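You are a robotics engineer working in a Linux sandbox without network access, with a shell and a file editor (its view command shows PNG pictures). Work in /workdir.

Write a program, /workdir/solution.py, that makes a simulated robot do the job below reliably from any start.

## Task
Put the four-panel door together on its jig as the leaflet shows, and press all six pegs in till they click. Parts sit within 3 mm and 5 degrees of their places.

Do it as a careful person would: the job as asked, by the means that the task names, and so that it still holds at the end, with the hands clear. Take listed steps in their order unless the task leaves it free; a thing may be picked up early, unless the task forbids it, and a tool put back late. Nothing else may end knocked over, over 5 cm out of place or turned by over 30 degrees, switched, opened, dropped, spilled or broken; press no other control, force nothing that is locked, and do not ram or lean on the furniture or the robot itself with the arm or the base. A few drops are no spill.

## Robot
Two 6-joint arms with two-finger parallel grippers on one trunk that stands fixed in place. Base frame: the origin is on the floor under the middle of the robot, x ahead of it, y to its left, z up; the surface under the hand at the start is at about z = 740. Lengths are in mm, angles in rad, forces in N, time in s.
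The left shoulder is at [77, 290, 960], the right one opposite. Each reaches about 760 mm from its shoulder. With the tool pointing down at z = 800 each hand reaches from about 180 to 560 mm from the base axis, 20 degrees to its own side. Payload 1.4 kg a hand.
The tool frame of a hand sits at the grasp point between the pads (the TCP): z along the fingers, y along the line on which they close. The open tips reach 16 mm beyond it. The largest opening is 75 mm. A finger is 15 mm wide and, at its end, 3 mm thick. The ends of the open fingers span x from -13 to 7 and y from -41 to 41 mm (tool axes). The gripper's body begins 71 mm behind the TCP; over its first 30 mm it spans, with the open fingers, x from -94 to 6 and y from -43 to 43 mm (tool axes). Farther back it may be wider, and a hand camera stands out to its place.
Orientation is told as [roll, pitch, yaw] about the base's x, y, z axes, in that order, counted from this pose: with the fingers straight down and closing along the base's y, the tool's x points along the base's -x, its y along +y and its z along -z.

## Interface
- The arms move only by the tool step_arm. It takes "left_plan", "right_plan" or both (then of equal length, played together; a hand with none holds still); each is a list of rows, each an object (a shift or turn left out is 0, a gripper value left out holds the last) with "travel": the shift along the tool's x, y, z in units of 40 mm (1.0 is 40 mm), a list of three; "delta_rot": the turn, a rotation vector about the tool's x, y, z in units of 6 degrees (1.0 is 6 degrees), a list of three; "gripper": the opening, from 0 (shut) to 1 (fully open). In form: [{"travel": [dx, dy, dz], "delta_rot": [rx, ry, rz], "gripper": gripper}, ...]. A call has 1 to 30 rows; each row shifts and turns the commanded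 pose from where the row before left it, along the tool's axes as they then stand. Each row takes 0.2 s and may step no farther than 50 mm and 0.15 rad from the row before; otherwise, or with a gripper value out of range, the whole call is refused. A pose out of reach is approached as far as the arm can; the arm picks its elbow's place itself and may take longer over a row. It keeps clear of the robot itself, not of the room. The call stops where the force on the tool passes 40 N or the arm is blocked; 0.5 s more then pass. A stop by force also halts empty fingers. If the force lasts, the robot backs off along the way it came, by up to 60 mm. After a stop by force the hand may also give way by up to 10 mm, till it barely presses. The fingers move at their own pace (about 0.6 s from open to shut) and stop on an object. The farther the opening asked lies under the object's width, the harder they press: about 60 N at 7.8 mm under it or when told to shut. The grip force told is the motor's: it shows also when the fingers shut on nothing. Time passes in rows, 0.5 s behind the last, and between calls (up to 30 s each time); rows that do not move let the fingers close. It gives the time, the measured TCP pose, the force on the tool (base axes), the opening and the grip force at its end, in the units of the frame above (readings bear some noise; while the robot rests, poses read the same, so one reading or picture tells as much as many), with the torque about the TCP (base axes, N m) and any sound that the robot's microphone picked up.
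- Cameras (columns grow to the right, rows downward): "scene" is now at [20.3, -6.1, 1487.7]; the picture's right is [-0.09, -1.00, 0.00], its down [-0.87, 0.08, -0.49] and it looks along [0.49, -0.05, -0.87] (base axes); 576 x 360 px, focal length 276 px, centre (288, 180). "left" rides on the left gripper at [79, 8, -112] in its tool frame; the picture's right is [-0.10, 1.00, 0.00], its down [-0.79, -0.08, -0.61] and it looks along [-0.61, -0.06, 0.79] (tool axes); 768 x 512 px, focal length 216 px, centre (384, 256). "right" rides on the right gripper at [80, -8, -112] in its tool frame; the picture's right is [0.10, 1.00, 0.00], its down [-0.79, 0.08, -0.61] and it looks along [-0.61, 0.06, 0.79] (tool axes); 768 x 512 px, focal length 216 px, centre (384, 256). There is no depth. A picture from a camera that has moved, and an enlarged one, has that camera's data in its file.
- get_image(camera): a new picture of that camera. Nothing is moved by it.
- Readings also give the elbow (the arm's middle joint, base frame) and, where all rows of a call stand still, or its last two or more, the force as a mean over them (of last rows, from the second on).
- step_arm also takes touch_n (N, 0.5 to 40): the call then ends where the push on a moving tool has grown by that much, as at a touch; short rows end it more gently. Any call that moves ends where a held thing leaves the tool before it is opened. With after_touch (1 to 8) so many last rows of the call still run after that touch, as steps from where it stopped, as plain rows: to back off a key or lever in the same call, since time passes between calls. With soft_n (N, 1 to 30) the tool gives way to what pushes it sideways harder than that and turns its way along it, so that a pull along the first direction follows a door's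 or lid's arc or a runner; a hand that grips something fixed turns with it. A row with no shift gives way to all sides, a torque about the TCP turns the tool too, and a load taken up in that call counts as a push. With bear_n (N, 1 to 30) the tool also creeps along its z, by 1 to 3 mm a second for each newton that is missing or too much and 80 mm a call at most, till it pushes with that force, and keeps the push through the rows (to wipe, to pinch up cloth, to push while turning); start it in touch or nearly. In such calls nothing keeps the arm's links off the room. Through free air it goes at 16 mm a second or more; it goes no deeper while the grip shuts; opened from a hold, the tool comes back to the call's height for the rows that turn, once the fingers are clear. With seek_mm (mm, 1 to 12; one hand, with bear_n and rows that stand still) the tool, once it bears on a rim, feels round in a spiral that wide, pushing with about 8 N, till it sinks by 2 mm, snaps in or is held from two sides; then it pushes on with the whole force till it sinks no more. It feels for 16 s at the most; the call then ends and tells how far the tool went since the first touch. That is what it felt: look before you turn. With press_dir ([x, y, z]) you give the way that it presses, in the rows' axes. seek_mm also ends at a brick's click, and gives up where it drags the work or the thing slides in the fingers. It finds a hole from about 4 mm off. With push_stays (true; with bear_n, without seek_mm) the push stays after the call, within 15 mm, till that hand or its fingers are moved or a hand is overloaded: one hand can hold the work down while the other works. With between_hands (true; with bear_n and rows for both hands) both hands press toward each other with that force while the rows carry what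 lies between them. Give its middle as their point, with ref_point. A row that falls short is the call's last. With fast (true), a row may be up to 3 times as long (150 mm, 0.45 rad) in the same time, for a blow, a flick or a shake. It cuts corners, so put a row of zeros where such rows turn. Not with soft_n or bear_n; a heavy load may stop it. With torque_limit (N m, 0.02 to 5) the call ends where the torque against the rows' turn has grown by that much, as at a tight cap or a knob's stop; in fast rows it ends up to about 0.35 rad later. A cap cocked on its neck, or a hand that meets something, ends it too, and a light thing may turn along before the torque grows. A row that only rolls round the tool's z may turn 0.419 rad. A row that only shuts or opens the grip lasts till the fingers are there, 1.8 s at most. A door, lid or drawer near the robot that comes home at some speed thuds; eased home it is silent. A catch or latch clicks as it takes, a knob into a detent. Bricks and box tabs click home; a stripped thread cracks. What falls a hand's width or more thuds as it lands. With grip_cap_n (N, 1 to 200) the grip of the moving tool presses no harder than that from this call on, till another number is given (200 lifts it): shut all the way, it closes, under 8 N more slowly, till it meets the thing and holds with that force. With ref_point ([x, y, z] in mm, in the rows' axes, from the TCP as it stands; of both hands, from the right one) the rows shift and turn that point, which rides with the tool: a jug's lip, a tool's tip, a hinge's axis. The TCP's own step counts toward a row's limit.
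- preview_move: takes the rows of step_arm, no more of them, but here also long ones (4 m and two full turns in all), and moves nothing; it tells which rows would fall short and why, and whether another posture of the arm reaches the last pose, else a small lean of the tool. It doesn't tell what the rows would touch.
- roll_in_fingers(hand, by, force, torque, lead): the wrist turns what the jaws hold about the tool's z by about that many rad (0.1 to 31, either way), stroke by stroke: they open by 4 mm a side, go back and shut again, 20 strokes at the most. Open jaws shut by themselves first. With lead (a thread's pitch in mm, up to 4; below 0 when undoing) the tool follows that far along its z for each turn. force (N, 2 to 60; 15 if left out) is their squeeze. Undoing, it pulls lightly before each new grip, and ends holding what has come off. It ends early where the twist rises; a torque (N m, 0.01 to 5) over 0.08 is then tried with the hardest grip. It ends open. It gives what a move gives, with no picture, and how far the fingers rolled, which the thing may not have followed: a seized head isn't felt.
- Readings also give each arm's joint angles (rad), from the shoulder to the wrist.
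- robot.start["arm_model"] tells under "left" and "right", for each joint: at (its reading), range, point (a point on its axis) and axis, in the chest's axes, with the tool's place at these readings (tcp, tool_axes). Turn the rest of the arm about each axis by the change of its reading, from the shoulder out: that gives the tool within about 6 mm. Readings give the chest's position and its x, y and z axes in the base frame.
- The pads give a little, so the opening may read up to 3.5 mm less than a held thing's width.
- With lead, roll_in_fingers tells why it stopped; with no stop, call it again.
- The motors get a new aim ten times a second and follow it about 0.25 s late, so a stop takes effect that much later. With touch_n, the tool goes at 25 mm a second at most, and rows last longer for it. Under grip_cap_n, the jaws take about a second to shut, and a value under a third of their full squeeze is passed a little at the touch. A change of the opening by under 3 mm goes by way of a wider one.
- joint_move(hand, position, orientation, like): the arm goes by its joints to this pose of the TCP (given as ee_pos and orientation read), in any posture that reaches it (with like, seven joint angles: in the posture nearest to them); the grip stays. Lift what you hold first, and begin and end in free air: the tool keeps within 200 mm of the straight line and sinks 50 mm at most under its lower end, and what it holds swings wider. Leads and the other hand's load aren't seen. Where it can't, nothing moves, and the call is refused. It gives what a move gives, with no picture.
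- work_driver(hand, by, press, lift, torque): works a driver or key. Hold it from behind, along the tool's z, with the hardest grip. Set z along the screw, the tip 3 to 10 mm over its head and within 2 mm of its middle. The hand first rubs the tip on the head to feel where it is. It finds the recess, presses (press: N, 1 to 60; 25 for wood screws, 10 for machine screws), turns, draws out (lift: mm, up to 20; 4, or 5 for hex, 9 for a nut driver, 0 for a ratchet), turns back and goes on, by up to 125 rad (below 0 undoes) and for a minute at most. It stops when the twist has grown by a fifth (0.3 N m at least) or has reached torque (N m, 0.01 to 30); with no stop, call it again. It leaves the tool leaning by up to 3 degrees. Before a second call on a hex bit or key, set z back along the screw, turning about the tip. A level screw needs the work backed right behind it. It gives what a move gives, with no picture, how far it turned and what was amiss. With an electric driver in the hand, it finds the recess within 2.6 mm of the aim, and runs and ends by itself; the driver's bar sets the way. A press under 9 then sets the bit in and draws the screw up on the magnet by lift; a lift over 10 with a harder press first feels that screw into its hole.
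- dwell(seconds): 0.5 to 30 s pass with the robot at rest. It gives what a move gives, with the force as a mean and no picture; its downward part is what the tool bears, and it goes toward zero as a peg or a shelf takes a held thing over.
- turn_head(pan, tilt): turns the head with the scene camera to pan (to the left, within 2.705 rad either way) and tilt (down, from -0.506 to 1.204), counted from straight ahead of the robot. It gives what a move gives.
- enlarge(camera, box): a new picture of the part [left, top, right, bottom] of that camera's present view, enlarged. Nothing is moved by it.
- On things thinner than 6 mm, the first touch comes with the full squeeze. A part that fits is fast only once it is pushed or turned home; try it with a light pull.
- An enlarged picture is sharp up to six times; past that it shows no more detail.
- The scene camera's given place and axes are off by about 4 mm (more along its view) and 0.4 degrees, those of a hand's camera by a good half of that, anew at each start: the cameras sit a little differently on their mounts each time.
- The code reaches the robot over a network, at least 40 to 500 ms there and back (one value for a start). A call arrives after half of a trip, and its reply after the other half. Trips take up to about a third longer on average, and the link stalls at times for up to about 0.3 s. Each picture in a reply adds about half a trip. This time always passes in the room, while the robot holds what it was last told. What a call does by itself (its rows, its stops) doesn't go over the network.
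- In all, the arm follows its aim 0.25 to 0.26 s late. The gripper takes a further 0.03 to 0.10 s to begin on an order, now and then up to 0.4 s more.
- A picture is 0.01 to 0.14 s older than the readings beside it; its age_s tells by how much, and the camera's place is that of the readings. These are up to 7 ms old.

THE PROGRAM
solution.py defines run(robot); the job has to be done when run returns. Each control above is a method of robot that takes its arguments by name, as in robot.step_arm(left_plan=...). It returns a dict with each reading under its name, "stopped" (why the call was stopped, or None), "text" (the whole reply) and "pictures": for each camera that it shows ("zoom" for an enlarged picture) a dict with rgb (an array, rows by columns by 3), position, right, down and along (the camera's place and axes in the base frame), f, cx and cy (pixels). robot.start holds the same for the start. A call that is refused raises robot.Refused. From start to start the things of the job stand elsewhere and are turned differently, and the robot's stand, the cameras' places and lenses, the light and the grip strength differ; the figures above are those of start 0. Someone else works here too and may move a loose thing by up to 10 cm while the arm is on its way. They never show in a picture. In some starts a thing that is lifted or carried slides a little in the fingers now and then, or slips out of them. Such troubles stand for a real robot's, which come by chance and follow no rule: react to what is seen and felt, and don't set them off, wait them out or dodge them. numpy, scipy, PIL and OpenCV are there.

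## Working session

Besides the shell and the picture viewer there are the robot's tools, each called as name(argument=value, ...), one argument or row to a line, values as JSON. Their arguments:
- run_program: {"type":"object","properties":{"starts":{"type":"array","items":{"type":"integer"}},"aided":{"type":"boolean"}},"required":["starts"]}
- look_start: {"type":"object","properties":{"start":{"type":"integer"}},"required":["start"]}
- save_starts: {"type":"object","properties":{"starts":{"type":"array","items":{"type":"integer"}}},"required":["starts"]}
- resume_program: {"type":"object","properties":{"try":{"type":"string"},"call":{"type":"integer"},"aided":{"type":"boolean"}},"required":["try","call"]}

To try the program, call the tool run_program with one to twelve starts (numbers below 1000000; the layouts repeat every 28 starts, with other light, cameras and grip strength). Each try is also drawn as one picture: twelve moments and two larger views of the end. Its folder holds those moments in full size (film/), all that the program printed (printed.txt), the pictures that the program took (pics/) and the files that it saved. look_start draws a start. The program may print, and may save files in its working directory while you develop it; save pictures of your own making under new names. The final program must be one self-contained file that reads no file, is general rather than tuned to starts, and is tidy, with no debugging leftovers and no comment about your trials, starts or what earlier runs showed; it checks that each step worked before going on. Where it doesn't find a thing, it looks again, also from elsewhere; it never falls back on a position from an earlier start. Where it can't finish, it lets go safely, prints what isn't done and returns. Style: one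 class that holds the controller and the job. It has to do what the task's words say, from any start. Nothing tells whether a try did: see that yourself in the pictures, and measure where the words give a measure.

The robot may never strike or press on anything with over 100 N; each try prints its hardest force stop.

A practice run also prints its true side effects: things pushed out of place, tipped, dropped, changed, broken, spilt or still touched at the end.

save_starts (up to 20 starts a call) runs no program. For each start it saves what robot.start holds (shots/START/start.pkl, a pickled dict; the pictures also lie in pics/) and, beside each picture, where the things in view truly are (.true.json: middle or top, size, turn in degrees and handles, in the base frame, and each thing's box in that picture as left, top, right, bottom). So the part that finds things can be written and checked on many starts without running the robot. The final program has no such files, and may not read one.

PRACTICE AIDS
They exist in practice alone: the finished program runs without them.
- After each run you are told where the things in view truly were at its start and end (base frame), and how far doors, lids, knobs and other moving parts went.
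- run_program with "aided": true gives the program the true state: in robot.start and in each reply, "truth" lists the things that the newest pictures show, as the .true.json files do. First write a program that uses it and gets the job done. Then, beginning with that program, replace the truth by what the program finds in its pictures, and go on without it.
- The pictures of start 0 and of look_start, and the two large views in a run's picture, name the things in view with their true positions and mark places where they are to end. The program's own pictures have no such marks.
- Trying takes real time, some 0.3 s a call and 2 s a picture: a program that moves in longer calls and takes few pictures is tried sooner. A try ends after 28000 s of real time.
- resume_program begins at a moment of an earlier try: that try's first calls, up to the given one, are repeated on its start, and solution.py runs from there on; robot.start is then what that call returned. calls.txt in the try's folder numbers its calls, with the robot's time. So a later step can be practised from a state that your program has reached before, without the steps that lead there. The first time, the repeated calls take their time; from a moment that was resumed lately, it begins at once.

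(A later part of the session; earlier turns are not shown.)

View /workdir/tmp/m.png

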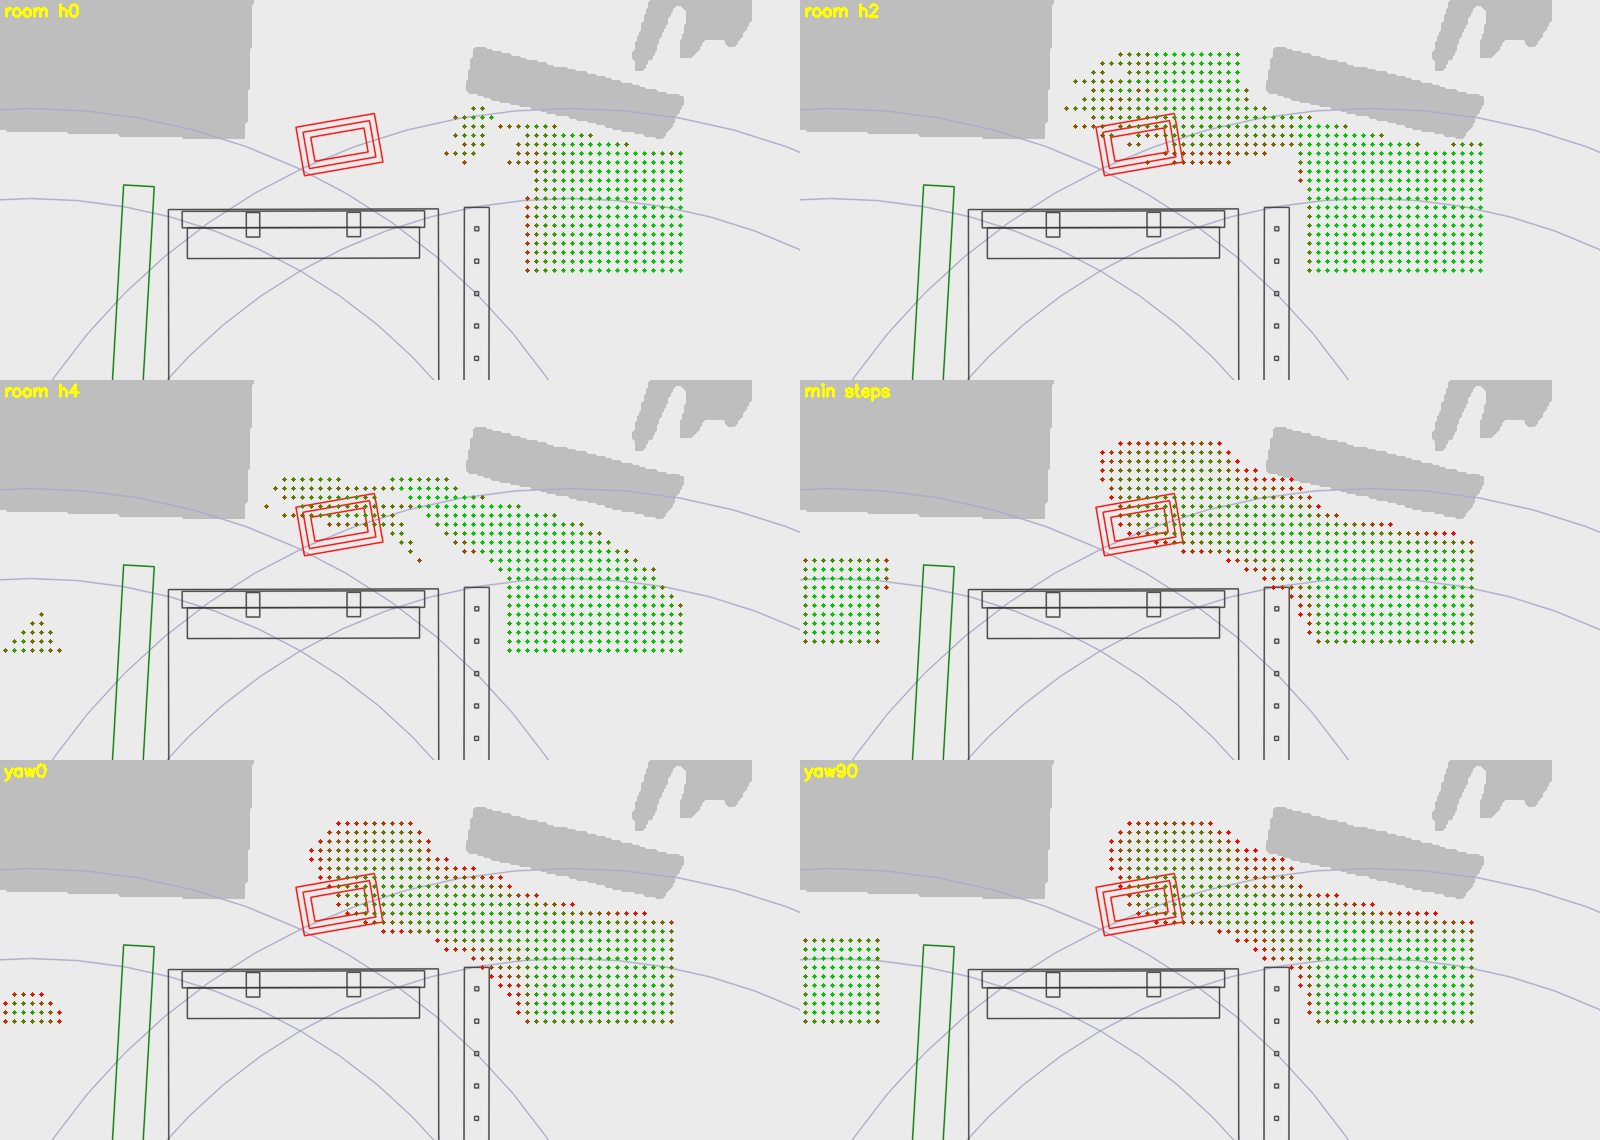

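```bash
cd /workdir && ls && wc -l src/*.py
```

```text
build.py
ed.py
exp
exp_base.py
pics
plot.py
runs
shots
solution.py
src
src_032
start0
t1.py
t10.py
t11.py
t12.py
t13.py
t14.py
t15.py
t16.py
t17.py
t18.py
t19.py
t2.py
t20.py
t21.py
t22.py
t23.py
t24.py
t25.py
t26.py
t27.py
t28.py
t3.py
t4.py
t5.py
t6.py
t7.py
t8.py
t9.py
tmp
tools.py
vt.py
  227 src/00_head.py
   35 src/10_init.py
  254 src/20_vision.py
   38 src/30_kin.py
  133 src/40_motion.py
  121 src/50_look.py
  186 src/55_survey.py
   85 src/60_plan.py
  290 src/70_handle.py
  190 src/75_fetch.py
  105 src/80_pegs.py
   93 src/85_job.py
 1757 total
```

```bash
cd /workdir && cat src/00_head.py src/10_init.py
```

```text
"""Assemble the four-panel door on its jig and peg it.

Every part is found by fitting its edges to the pictures. The hand cameras are
located against the jig and the parts in the same way, so all moves are made in
one frame that does not depend on the arms' own readings.
"""
import itertools
from types import SimpleNamespace

import cv2
import numpy as np
from scipy.linalg import block_diag
from scipy.ndimage import gaussian_filter, map_coordinates
from scipy.spatial.transform import Rotation

HANDS = ("left", "right")
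TABLE_Z = 740.0
BOARD, THICK = 8.0, 17.8
DOOR_TOP = BOARD + THICK
PEG_LENGTH, PEG_RADIUS, PEG_ROUND = 34.0, 4.0, 2.6
RAIL_PITCH = 112.0
HOLE_INSET, HOLE_DEPTH = 9.3, 14.0
RACK_PITCH = 36.0
RAIL_END, TENON_SIDE, TONGUE_SIDE = 76.7, 10.9, 44.2
# The parts in the leaflet's order, with the places of their middles on the jig.
STAGES = [[(kind, x, y) for y in ys] for kind, x, ys in (
    ("rail", -55.7, (0, RAIL_PITCH, -RAIL_PITCH)), ("panel", -22.7, (56, -56)), ("muntin", -55.7, (56, -56)),
    ("panel", -88.7, (56, -56)), ("stile", -127.7, (0,)))]
SLOTS = sum(STAGES, [])
HOLES = [("peg", x, y) for x in (HOLE_INSET, -111.4 - HOLE_INSET) for y in (RAIL_PITCH, 0, -RAIL_PITCH)]

# The arms: shoulder offset, upper arm, forearm and its kink, wrist link, TCP from the wrist centre.
SHOULDER, UPPER_ARM, FOREARM, KINK, WRIST_LINK = 20.0, 264.0, 252.2, 0.2402, 74.0
TOOL = np.array([44.0, 0, 166.4])
# The robot's stand (front, side, top), and balls round the hand (middle and radius) that keep clear of it.
STAND = np.array([135, 417, 893])
BALLS = np.array([(-43, 26, -123, 78), (-43, -26, -123, 78), (66, 0, -165, 42), (-35, 0, -43, 80)])
DOWN = np.diag([-1.0, 1, -1, 1])
# The joints: how far they trail a command backward and forward, their least step, their play.
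LAG = np.array([[-4, -15, -6, -8, -8, -7], [4, 9, 6, 8, 8, 7]]) * 1e-3
LEAST_TURN = np.array([1.5, 3, 4, 3.5, 2.5, 2.5]) * 1e-3
BACKLASH = .002
STIFFNESS = np.array([80, 80, 80, 10, 10, 10]) * 1e3
JOINT_OFFSET = np.array([.012, .02, .02, .05, .04, .04])
CRUISE_Z = 840.0
SPARE_OPENING = 15
LEVER = np.array([1, 1, 1, 150, 150, 150])

# The cells in which the table is mapped, at half the height of the parts.
CELL = 2.5
TABLE_MAP = np.stack(np.broadcast_arrays(np.arange(100, 900, CELL)[:, None], np.arange(-820, 820, CELL), TABLE_Z + 9), -1)

# How far a thing's pose is doubted, in its own axes. A rail on the jig swings about its tenon.
RESTING = np.diag([2, 2, 0, 0, 0, .02])
TOUCHED = np.diag([4, 4, 0, 0, 0, .08])
SWINGS = np.diag([1.5, .5, 0, 0, 0, .025])
SWINGS[1, 5] = -62 * SWINGS[5, 5]
STANDS = np.diag([1.5, 1.5, 0, 0, 0, 0])
PINCHED = np.diag([.4, .6, 1.5, .01, .02, 0])
HELD = np.diag([2, 1.5, 1, .01, .02, .02])

# Materials: log(R/G), log(B/G) and log(G), in light that shows the gripper neutral.
TABLE, MAT, WOOD, ORANGE, FENCE, RACK, PEG, METAL, HOLE, GRIPPER = range(10)
COLOUR = np.array([[-.09, -.15, 0], [.18, -.19, -.75], [.18, -.30, 0], [.33, -.78, -.15],
                   [.19, -.36, -.25], [.17, -.33, -.65], [.40, -.28, -.95], [.08, -.04, -1.0],
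                   [.20, -.35, -.8], [0, 0, -1.05]])
SPREAD = np.array([[.05, .06], [.05, .06], [.06, .10], [.08, .18], [.06, .10], [.08, .13],
                   [.13, .13], [.10, .10], [.20, .25], [.05, .06]])


class Setback(Exception):
    """A step didn't work out and has to be planned anew."""


def pose(xyz=(0, 0, 0), turn=(0, 0, 0)):
    """A 4x4 pose from a position and a rotation vector."""
    T = np.eye(4)
    T[:3, :3] = Rotation.from_rotvec(np.array(turn, float)).as_matrix()
    T[:3, 3] = xyz
    return T


def flat(x, y, z=0.0, yaw=0.0):
    return pose((x, y, z), (0, 0, yaw))


def flats(x, y, z, yaw):
    """Many level poses at once."""
    x, y, z, yaw = np.broadcast_arrays(x, y, z, yaw)
    c, s, o = np.cos(yaw), np.sin(yaw), np.zeros(x.shape)
    return np.stack([c, -s, o, x, s, c, o, y, o, o, o + 1, z, o, o, o, o + 1], -1).reshape(*x.shape, 4, 4)


def inv(T):
    return np.linalg.inv(T)


def apply(T, points):
    return np.asarray(points, float) @ T[:3, :3].T + T[:3, 3]


def yaw_of(T):
    return np.arctan2(T[1, 0] - T[0, 1], T[0, 0] + T[1, 1])


def wrap(angle):
    return (angle + np.pi) % (2 * np.pi) - np.pi


def unit(v):
    return v / (np.linalg.norm(v, axis=-1, keepdims=True) + 1e-12)


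def twist(A, B):
    """Shift and rotation vector that lead from pose A to pose B, in base axes."""
    return np.r_[B[:3, 3] - A[:3, 3], Rotation.from_matrix(B[:3, :3] @ A[:3, :3].T).as_rotvec()]


def moved(T, change):
    """Pose T shifted and turned about its own origin, in base axes."""
    out = pose(T[:3, 3] + change[:3], change[3:] if len(change) > 3 else (0, 0, 0))
    out[:3, :3] = out[:3, :3] @ T[:3, :3]
    return out


def thing(kind, T, doubt=None, rides=False):
    return SimpleNamespace(kind=kind, pose=T, doubt=doubt, rides=rides, found=0, shown=0,
                           groove=None, placed=None)


def grasp_pose(x, y, yaw, tilt, clear=3.5):
    """The TCP over (x, y), the fingers leaning by tilt toward yaw, their tips clear of z = 0."""
    z = clear + 16 * np.cos(tilt) + max(6.5 * np.sin(tilt), -5 * np.sin(tilt))
    return flat(x, y, z, yaw) @ pose(turn=(0, -tilt, 0)) @ DOWN


def peg_grasp(tilt):
    """The TCP that holds an upright peg near its top, the fingers leaning toward its x."""
    T = pose(turn=(0, -tilt, 0)) @ DOWN
    return moved(T, (0, 0, PEG_LENGTH - 4) - apply(T, (.5, 0, 8)))


def grasps(width, heading, offsets, ends=()):
    """The ways to grip a part across its width, and what each costs. Held by one of its ends, it serves as a rake."""
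    table = [(d, heading + turn, tilt) for d in offsets for turn in (0, np.pi) for tilt in np.arange(-.4, .85, .1)]
    table += [(d, heading + turn, .7) for d in ends for turn in (0, np.pi)]
    return SimpleNamespace(
        width=width, cost=np.array([abs(d - offsets[0]) / 30 + (tilt - .3) ** 2 * 4 for d, _, tilt in table]),
        handy=[k for k, (d, _, tilt) in enumerate(table) if d in (offsets[0], offsets[-1]) and round(tilt * 10) % 2],
        rakes=np.array([d < -100 for d, _, _ in table]),
        poses=np.array([grasp_pose(d * np.cos(yaw), d * np.sin(yaw), yaw, tilt) for d, yaw, tilt in table]))


def block(material, lower, z0, z1, upper=None):
    """A solid between two rectangles (x0, x1, y0, y1) at heights z0 and z1."""
    corners = [(r[i], r[j], z) for r, z in ((lower, z0), (upper or lower, z1))
               for i, j in ((0, 2), (1, 2), (1, 3), (0, 3))]
    return material, np.array(corners, float)


def centred(a, b):
    return -a / 2, a / 2, -b / 2, b / 2


def shape(blocks, holes=()):
    """Face planes and edge samples of a thing made of blocks, with round holes on top."""
    faces = ((0, 3, 2, 1), (4, 5, 6, 7), (0, 1, 5, 4), (1, 2, 6, 5), (2, 3, 7, 6), (3, 0, 4, 7))
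    planes, edges = [], []
    for _, c in blocks:
        normals = [unit(np.cross(c[f[2]] - c[f[0]], c[f[3]] - c[f[1]])) for f in faces]
        planes.append([np.r_[n, -n @ c[list(f)].mean(0)] for n, f in zip(normals, faces)])
        for (f, n), (g, m) in itertools.combinations(zip(faces, normals), 2):
            ends = sorted(set(f) & set(g))
            if len(ends) == 2:
                a, b = c[ends]
                length = np.linalg.norm(b - a)
                count = int(length / min(1.5 + length / 60, 5))
                edges += [np.r_[a + (b - a) * (k + .5) / count, unit(b - a), n, m] for k in range(count)]
    ring = np.linspace(0, 2 * np.pi, 14, endpoint=False)
    rims = [(x + r * np.cos(a), y + r * np.sin(a), z, -np.sin(a), np.cos(a), 0)
            for x, y, z, r in holes for a in ring]
    corners = np.vstack([c for _, c in blocks])
    return SimpleNamespace(planes=np.array(planes), materials=np.array([m for m, _ in blocks]),
                           edges=np.array(edges), rims=np.array(rims).reshape(-1, 6),
                           corners=corners, radius=np.linalg.norm(corners, axis=1).max())


def stile_holes(x, z):
    return [(x, k * RAIL_PITCH, z, 4.05) for k in (-1, 0, 1)]


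# Parts lie with x pointing the way they are slid in; a one-sided rail has its groove at +y.
# The jig's origin is on the table, under the middle of the fixed stile's grooved face.
SHAPES = {
    "jig": shape([block(MAT, (-174, 54.5, -150, 150), 0, BOARD),
                  block(WOOD, (0, 34.1, -129, 129), BOARD, DOOR_TOP),
                  block(FENCE, (34.1, 52.5, -134.7, 134.7), BOARD, DOOR_TOP + .3),
                  block(METAL, (23.8, 51, 48.5, 63.5), DOOR_TOP + .3, 31.8),
                  block(METAL, (23.8, 51, -63.5, -48.5), DOOR_TOP + .3, 31.8)],
                 stile_holes(HOLE_INSET, DOOR_TOP)),
    "rack": shape([block(RACK, centred(227.6, 27.7), 0, 15.2)]),
    "stile": shape([block(WOOD, centred(34.1, 258), 0, THICK)], stile_holes(17 - HOLE_INSET, THICK)),
    "rail": shape([block(WOOD, centred(109.2, 33.7), 0, THICK), block(WOOD, centred(153.4, 21.8), 6.6, 11.3)],
                  [(x, 0, 11.3, 4.4) for x in (-65, 65)]),
    "muntin": shape([block(WOOD, centred(21.7, 77), 0, THICK), block(WOOD, centred(9.3, 88.2), 6.6, 11.3)]),
    "panel": shape([block(ORANGE, centred(54.7, 88.5), 6.8, 11.2),
                    block(ORANGE, centred(41, 75), 11.2, THICK, centred(27, 60)),
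                    block(ORANGE, centred(27, 60), 0, 6.8, centred(41, 75))]),
    "peg": shape([block(PEG, centred(4.4, 4.4), 1, PEG_LENGTH - 1)]),
    "room for a peg": shape([block(PEG, centred(24, 24), 0, PEG_LENGTH)]),
    "finger": shape([block(GRIPPER, (-32, 8, -1, 9), -10, 18, (-6, 8, -1, 4)),
                     block(GRIPPER, (-70, 13, 2, 27), -62, -10, (-32, 8, -1, 9)),
                     block(GRIPPER, (-70, 13, 2, 27), -100, -62)]),
    "palm": shape([block(GRIPPER, (-94, 8, -48, 48), -220, -60)]),
}

GRASPS = {"rail": grasps(33.7, 0, (-8, 10, -25, 28, -45)), "stile": grasps(34.1, np.pi / 2, (0, -30, -56, 30, 56), (-110,)),
          "panel": grasps(54.7, np.pi / 2, (0, -12, 12, -24, -34)), "muntin": grasps(21.7, np.pi / 2, (0, -14, 14, -30))}

PEG_TILTS = np.arange(.1, .9, .05)
FRICTION_ANGLE = .65

# Points of a finger (y from its pad) and of the hand's body, in tool axes.
FINGER = np.array([(6.5, 3.5, 13), (-5, 3.5, 13), (6.5, 0, 13), (-5, 0, 13), (6.5, 5, 0), (-18, 5, 0), (-18, 0, 0),
                   (6.5, 10, -20), (-35, 10, -20)])
BODY = np.array([(x, side * y, z) for side in (-1, 0, 1)
                 for x, y, z in ((98, 28, -97), (113, 28, -117), (60, 28, -85), (-94, 43, -71), (6, 43, -71))])
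class DoorAssembly:
    """Controller and job."""

    def __init__(self, robot):
        self.robot = robot
        self.things = []
        self.clicks = self.surveys = 0
        self.arms = {}
        for name in HANDS:
            model = robot.start["arm_model"][name]
            self.arms[name] = SimpleNamespace(
                name=name, side=1 if name == "right" else -1, limits=np.delete(model["range"], 2, 0),
                base=np.r_[model["point"][0][:2], 0] + robot.start["chest position"], read=None,
                lag=LAG.copy(), way=np.zeros(6, int), slack=np.zeros(6),
                looks=[], travelled=0.0, held=None, grasp=None, heading=0.0, parked=False)
        self.note(robot.start)
        self.gains = {name: self.colour_cast(p["rgb"]) for name, p in robot.start["pictures"].items()}
        for arm in self.arms.values():
            arm.command = arm.read.copy()
            arm.mount = inv(arm.read) @ self.camera_pose(robot.start["pictures"][arm.name])

    def note(self, reply):
        """Take over the readings of a reply."""
        for name, arm in self.arms.items():
            read = pose(reply[name + "_ee_pos"])
            read[:3, :3] = Rotation.from_euler("xyz", reply[name + "_orientation"]).as_matrix() @ DOWN[:3, :3]
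            q = self.joints(arm, read)[0]
            if arm.read is not None:
                arm.travelled += np.linalg.norm(twist(arm.read, read) * LEVER)
                arm.slack = np.clip(arm.slack + (q - arm.q) / BACKLASH, -1, 1)
            arm.read, arm.q = read, q
            arm.width = reply[name + "_gripper_width"]
            arm.force = np.array(reply[name + "_wrist_force"])
        self.clicks += any(sound in reply["text"].partition("heard:")[2] for sound in ("snap", "click"))
        return reply
```

```bash
cd /workdir && cat src/75_fetch.py
```

```text
    # ---------------------------------------------------------------- pushing far parts within reach

    @staticmethod
    def pusher(kind, rake=None):
        """The shut fingertips as a means to push, or the far end of the stile, held at the TCP pose rake.

        Its axes lie on the table, x pointing outward. It has stances for pushes to the right and to the left,
        and three outlines, as complex numbers: the least and the most that meets a part, and what must clear it.
        """
        if rake is None:
            leans = np.arange(-.3, .8, .15)
            stances = np.array([[pose(turn=(0, -lean, 0)) @ DOWN @ flat(0, 0, 0, turn) for lean in leans]
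                                for turn in (-np.pi / 2, np.pi / 2)])
            stances[..., :3, 3] = (0, 0, 5) - stances[..., :3, :3] @ (.75, 0, 16)
            return SimpleNamespace(rake=False, stances=stances, awkward=.2 * abs(leans - .2), slants=(.45, 1.57, 2.7),
                                   outlines=[-np.linspace(0, length, 3) + 0j for length in (0, 8, 16)], radius=5,
                                   opening=0, edges=np.zeros((0, 3)))
        side = -np.sign(rake[1, 3])
        hold = inv(flat(0, side * 129, 0, side * np.pi / 2)) @ rake
        pitches = np.arange(.22, .66, .06)
        stances = np.array([[pose((0, 0, -1), (0, pitch, 0)) @ hold for pitch in pitches]] * 2)
        lengths = (16, 34, 75) if kind == "panel" else (26, 52, 75)
        return SimpleNamespace(
            rake=True, stances=stances, awkward=pitches - .22, slants=(.95, 1.57, 2.2), radius=3, opening=34,
            outlines=[(np.linspace(0, -length, 7)[:, None] + (14j, -14j)).ravel() for length in lengths],
            edges=apply(inv(hold), [(x, y, 0) for x in range(5, -240, -14) for y in (-17, 17)]))

    def stance_costs(self, arm, pusher, places, heading, left, part):
        """The TCP poses with the pusher at places in each stance, and what a push costs there."""
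        poses = flats(places.real, places.imag, TABLE_Z, heading)[..., None, :, :] @ pusher.stances[left]
        room = np.minimum(self.room(arm, poses) / .2, 1)
        near = room > .45
        room[near] = np.minimum(room[near], self.clearance(poses[near], pusher.opening, part, False, pusher.edges) / 10)
        return poses, np.where(room > .45, 2 - room + pusher.awkward, 100)

    def strokes(self, kind, pusher, headings, yaws):
        """Straight pushes of a part that lies at the origin at these yaws, each with two ways it may turn out."""
        heading, left, slant, share = (a.ravel() for a in np.meshgrid(
            range(len(headings)), (0, 1), pusher.slants, np.linspace(-.8, .8, 5), indexing="ij"))
        facing = np.exp(1j * headings[heading])
        way, axes = facing * np.exp(1j * slant * (2 * left - 1)), np.exp(1j * yaws)[:, None]
        corners = SHAPES[kind].corners
        half, spread = corners[:, :2].max(0), np.linalg.norm(corners[corners[:, 2] == 0][0, :2])

        def gap(z):
            return self.distance(kind, np.stack([z.real, z.imag, np.full(z.shape, 9)], -1)) - pusher.radius

        breadth = abs((way / axes).imag) * half[0] + abs((way / axes).real) * half[1]
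        start = way * (1j * share * breadth - 180) - facing * pusher.outlines[0].mean()
        for _ in range(20):
            start += way * np.maximum(gap((start[..., None] + facing[:, None] * pusher.outlines[2]) / axes[..., None]).min(-1) - 8, 0)
        points = np.array([(start + aside * way)[..., None] + facing[:, None] * outline
                           for aside, outline in zip((-3j, 3j), pusher.outlines)])
        shift, yaw, ends = np.zeros(points.shape[:-1], complex), np.zeros(points.shape[:-1]) + yaws[:, None], []
        for length in range(1, 121):
            axes = np.exp(1j * yaw)
            at = (points + (way * length - shift)[..., None]) / axes[..., None]
            at = np.take_along_axis(at, gap(at).argmin(-1)[..., None], -1)[..., 0]
            normal = np.exp(1j * np.angle(gap(at - .5) - gap(at + .5) + 1j * (gap(at - .5j) - gap(at + .5j))))
            lever = 1j * (at + pusher.radius * normal) / spread
            sticking = way / axes - lever * (way / axes * lever.conj()).real / (1 + abs(lever) ** 2)
            force = normal * np.exp(1j * np.clip(np.angle(sticking / normal), -FRICTION_ANGLE, FRICTION_ANGLE))
            spin = (force * lever.conj()).real
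            size = np.maximum(-gap(at), 0) / np.maximum(((force + lever * spin) / normal).real, .3)
            shift, yaw = shift + size * force * axes, yaw + size * spin / spread
            if length in (25, 45, 75, 120):
                ends.append((heading, left, start, start + way * length, shift, yaw))
        return SimpleNamespace(**{name: np.concatenate(column, -1) for name, column in zip(
            ("heading", "left", "start", "end", "shift", "yaw"), zip(*ends))})

    @staticmethod
    def cells(chart, x, y, shift=0j, yaw=0):
        """Where in a chart's flattened tables the poses lie that are so far from x and y."""
        (nx, ny, turns), corner = chart.blocked.shape, chart.places[0, 0]
        i, j = (np.clip(np.rint(d / 10), 0, n - 1).astype(np.int32)
                for d, n in ((x + shift.real - corner.real, nx), (y + shift.imag - corner.imag, ny)))
        return i * ny * turns + np.rint(np.multiply(yaw, turns / np.pi)).astype(np.int32) % turns + j * turns

    def stroke_costs(self, chart, strokes, x, y, yaws):
        """The cost of every push of the part at these poses."""
        table = (2 * strokes.heading + strokes.left).astype(np.int32) * chart.places.size
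        cost = np.maximum(*[chart.costs.take(self.cells(chart, x, y, at) // chart.blocked.shape[2] + table)
                            for at in (strokes.start, strokes.end)])
        halfway = self.cells(chart, x, y, strokes.shift.mean(0) / 2, (yaws[:, None] + strokes.yaw.mean(0)) / 2)
        return cost + abs(strokes.end - strokes.start).astype(np.float32) / 200 + chart.blocked.take(halfway)

    def push_chart(self, arm, pusher, part):
        """For the poses round a part: how many pushes it takes from there till it can be gripped."""
        x, y = part.pose[0, 3] + np.arange(-140, 101, 10)[:, None], part.pose[1, 3] + np.arange(-380, 381, 10)
        yaws = np.arange(18) * np.pi / 18
        poses = flats(x[..., None], y[:, None], TABLE_Z, yaws)
        half = SHAPES[part.kind].corners[:, :2].max(0)
        rim = np.array([(a * half[0], b * half[1], 6, 1) for a in (-1, -.5, 0, .5, 1) for b in (-1, -.5, 0, .5, 1)
                        if max(abs(a), abs(b)) == 1])
        gap = self.gaps((poses @ rim.T).swapaxes(-1, -2)[..., :3], part).min(-1)
        chart = SimpleNamespace(
            arm=arm, rake=pusher.rake, places=x + 1j * y, blocked=np.clip(6 - gap, 0, 12).astype(np.float32) / 2,
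            headings=np.arctan2(*(part.pose[:3, 3] - arm.base)[1::-1]) + np.arange(-2, 3) * .33 - .2 * arm.side * pusher.rake)
        chart.blocked[[0, -1]] = chart.blocked[:, [0, -1]] = 30
        chart.costs = np.array([self.stance_costs(arm, pusher, chart.places, heading, left, part)[1].min(-1)
                                for heading in chart.headings for left in (0, 1)], np.float32)
        ready, ways = np.zeros(gap.shape, bool), GRASPS[part.kind]
        for taker, grasp in itertools.product(self.arms.values(), ways.poses[ways.handy]):
            tried = ~ready & (gap > 0) & (abs(chart.places - complex(*taker.base[:2])) < 720)[..., None]
            tried[tried] = self.room(taker, poses[tried] @ grasp) > .15
            ready[tried] = self.clearance(poses[tried] @ grasp, ways.width + SPARE_OPENING, part) > 4
        strokes, x, y = self.strokes(part.kind, pusher, chart.headings, yaws), x[..., None, None], y[:, None, None]
        cost = self.stroke_costs(chart, strokes, x, y, yaws)
        first, second = (self.cells(chart, x, y, *outcome) for outcome in zip(strokes.shift, strokes.yaw))
        steps = np.where(ready, 0, 30.0)
        for _ in range(20):
            chart.steps = gaussian_filter(steps + chart.blocked, .6, mode=("nearest", "nearest", "wrap")).astype(np.float32)
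            steps = np.array([(c + (chart.steps.take(a) + chart.steps.take(b)) / 2).min(-1) for c, a, b in zip(cost, first, second)])
            steps = np.where(ready, 0, np.minimum(steps, 30))
        chart.cost = steps.take(self.cells(chart, *part.pose[:2, 3], yaw=yaw_of(part.pose))) + 3 * pusher.rake
        return chart

    def best_chart(self, part):
        """The chart of the arm and the means by which a part is soonest fetched."""
        charts, ways = [], GRASPS["stile"]
        for rake, arm in itertools.product((None, ways.poses[ways.rakes][0]), self.arms.values()):
            distance = np.linalg.norm(part.pose[:2, 3] - arm.base[:2])
            if distance < 700 if rake is None else (500 < distance < 820 and part.kind != "stile" and self.loose("stile")):
                charts.append(self.push_chart(arm, self.pusher(part.kind, rake), part))
                self.trace("chart", arm.name, charts[-1].rake, round(float(charts[-1].cost), 1))
                if charts[-1].cost < 5:
                    break
        if not charts:
            raise Setback("the %s lies beyond reach" % part.kind)
        return min(charts, key=lambda chart: chart.cost)

    def best_stroke(self, chart, pusher, part):
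        """The TCP poses along the most useful push, its heading, and the pose in which it should leave the part."""
        (x, y), yaws = part.pose[:2, 3], np.array([yaw_of(part.pose)])
        strokes = self.strokes(part.kind, pusher, chart.headings, yaws)
        goals, yaw = complex(x, y) + strokes.shift[:, 0], strokes.yaw[:, 0]
        at = (goals - chart.places[0, 0]) / 10
        cost = self.stroke_costs(chart, strokes, x, y, yaws)[0] + np.mean(map_coordinates(
            chart.steps, [at.real, at.imag, yaw * 18 / np.pi], order=1, mode="grid-wrap"), 0)
        for k in np.argsort(cost)[:60]:
            line, heading = complex(x, y) + np.linspace(strokes.start[0, k], strokes.end[0, k], 7), chart.headings[strokes.heading[k]]
            poses, costs = self.stance_costs(chart.arm, pusher, line, heading, strokes.left[k], part)
            poses = poses[:, costs.max(0).argmin()]
            if max(cost[k], costs.max(0).min()) < 30 and self.clearance(poses[:1], pusher.opening, None, False, pusher.edges)[0] > 2:
                self.trace("stroke", round(float(cost[k]), 1), line[[0, -1]].view(float), round(np.degrees(heading)), costs.max(0).argmin(), round(costs.max(0).min(), 2))
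                return poses, heading, flat(goals[:, k].mean().real, goals[:, k].mean().imag, TABLE_Z, yaw[:, k].mean())
        raise Setback("the %s can't be pushed within reach" % part.kind)

    def stroke(self, arm, part, poses, heading):
        """Come in from the robot's side, lower the pusher beside a part, push, and leave the same way."""
        inward, ahead = -80 * np.array([np.cos(heading), np.sin(heading), 0]), unit(poses[-1, :3, 3] - poses[0, :3, 3])
        self.use(arm)
        self.travel(arm, self.above(arm, moved(poses[0], inward * bool(arm.held)), 65), grip=0)
        self.look(arm)
        self.glide(arm, self.above(arm, poses[0], 60), self.above(arm, poses[0], 26))
        planned = part.pose
        self.look(arm, [part])
        poses = flat(*part.pose[:2, 3] - planned[:2, 3]) @ poses
        self.glide(arm, poses[0], stride=8, free=False)
        self.trace("lowered", twist(poses[0], self.tool(arm)) * (1, 1, 1, 57, 57, 57))
        self.glide(arm, *poses[1:], stride=8, free=False)
        short = (poses[-1, :3, 3] - self.tool(arm)[:3, 3]) @ ahead
        self.trace("pushed", twist(poses[-1], self.tool(arm)) * (1, 1, 1, 57, 57, 57))
        back = moved(poses[-1], -10 * ahead)
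        clear = self.above(arm, back, 60)
        self.glide(arm, moved(poses[-1], ahead * np.clip(short, 0, 15)), back, clear,
                   moved(clear, inward * bool(arm.held)), stride=12, free=False)

    def fetch(self, part):
        """Push a part that can't be gripped where it lies, stroke by stroke, till it can."""
        chart, expected = self.best_chart(part), part.pose
        arm = chart.arm
        if chart.rake:
            costs = np.where(GRASPS["stile"].rakes & np.array([[other is arm] for other in self.arms.values()]), 0, np.inf)
            self.bring("stile", lambda stile: {(None, 0): costs})
        for count in range(16):
            if count or chart.rake:
                self.survey()
                part = min(self.loose(part.kind), key=lambda t: np.linalg.norm(t.pose[:3, 3] - expected[:3, 3]), default=None)
                if part is None:
                    raise Setback("a part is lost from sight")
                self.trace("stroked", part.pose[:2, 3], round(np.degrees(yaw_of(part.pose))), twist(expected, part.pose)[:2],
                           round(np.degrees(wrap(2 * (yaw_of(part.pose) - yaw_of(expected))) / 2)))
            if self.grasp_costs(part, [part.pose]).min() < 4 + count / 2:
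                break
            poses, heading, expected = self.best_stroke(chart, self.pusher(part.kind, inv(arm.grasp) if arm.held else None), part)
            self.stroke(arm, part, poses, heading)
        if arm.held:
            self.release(arm)
```

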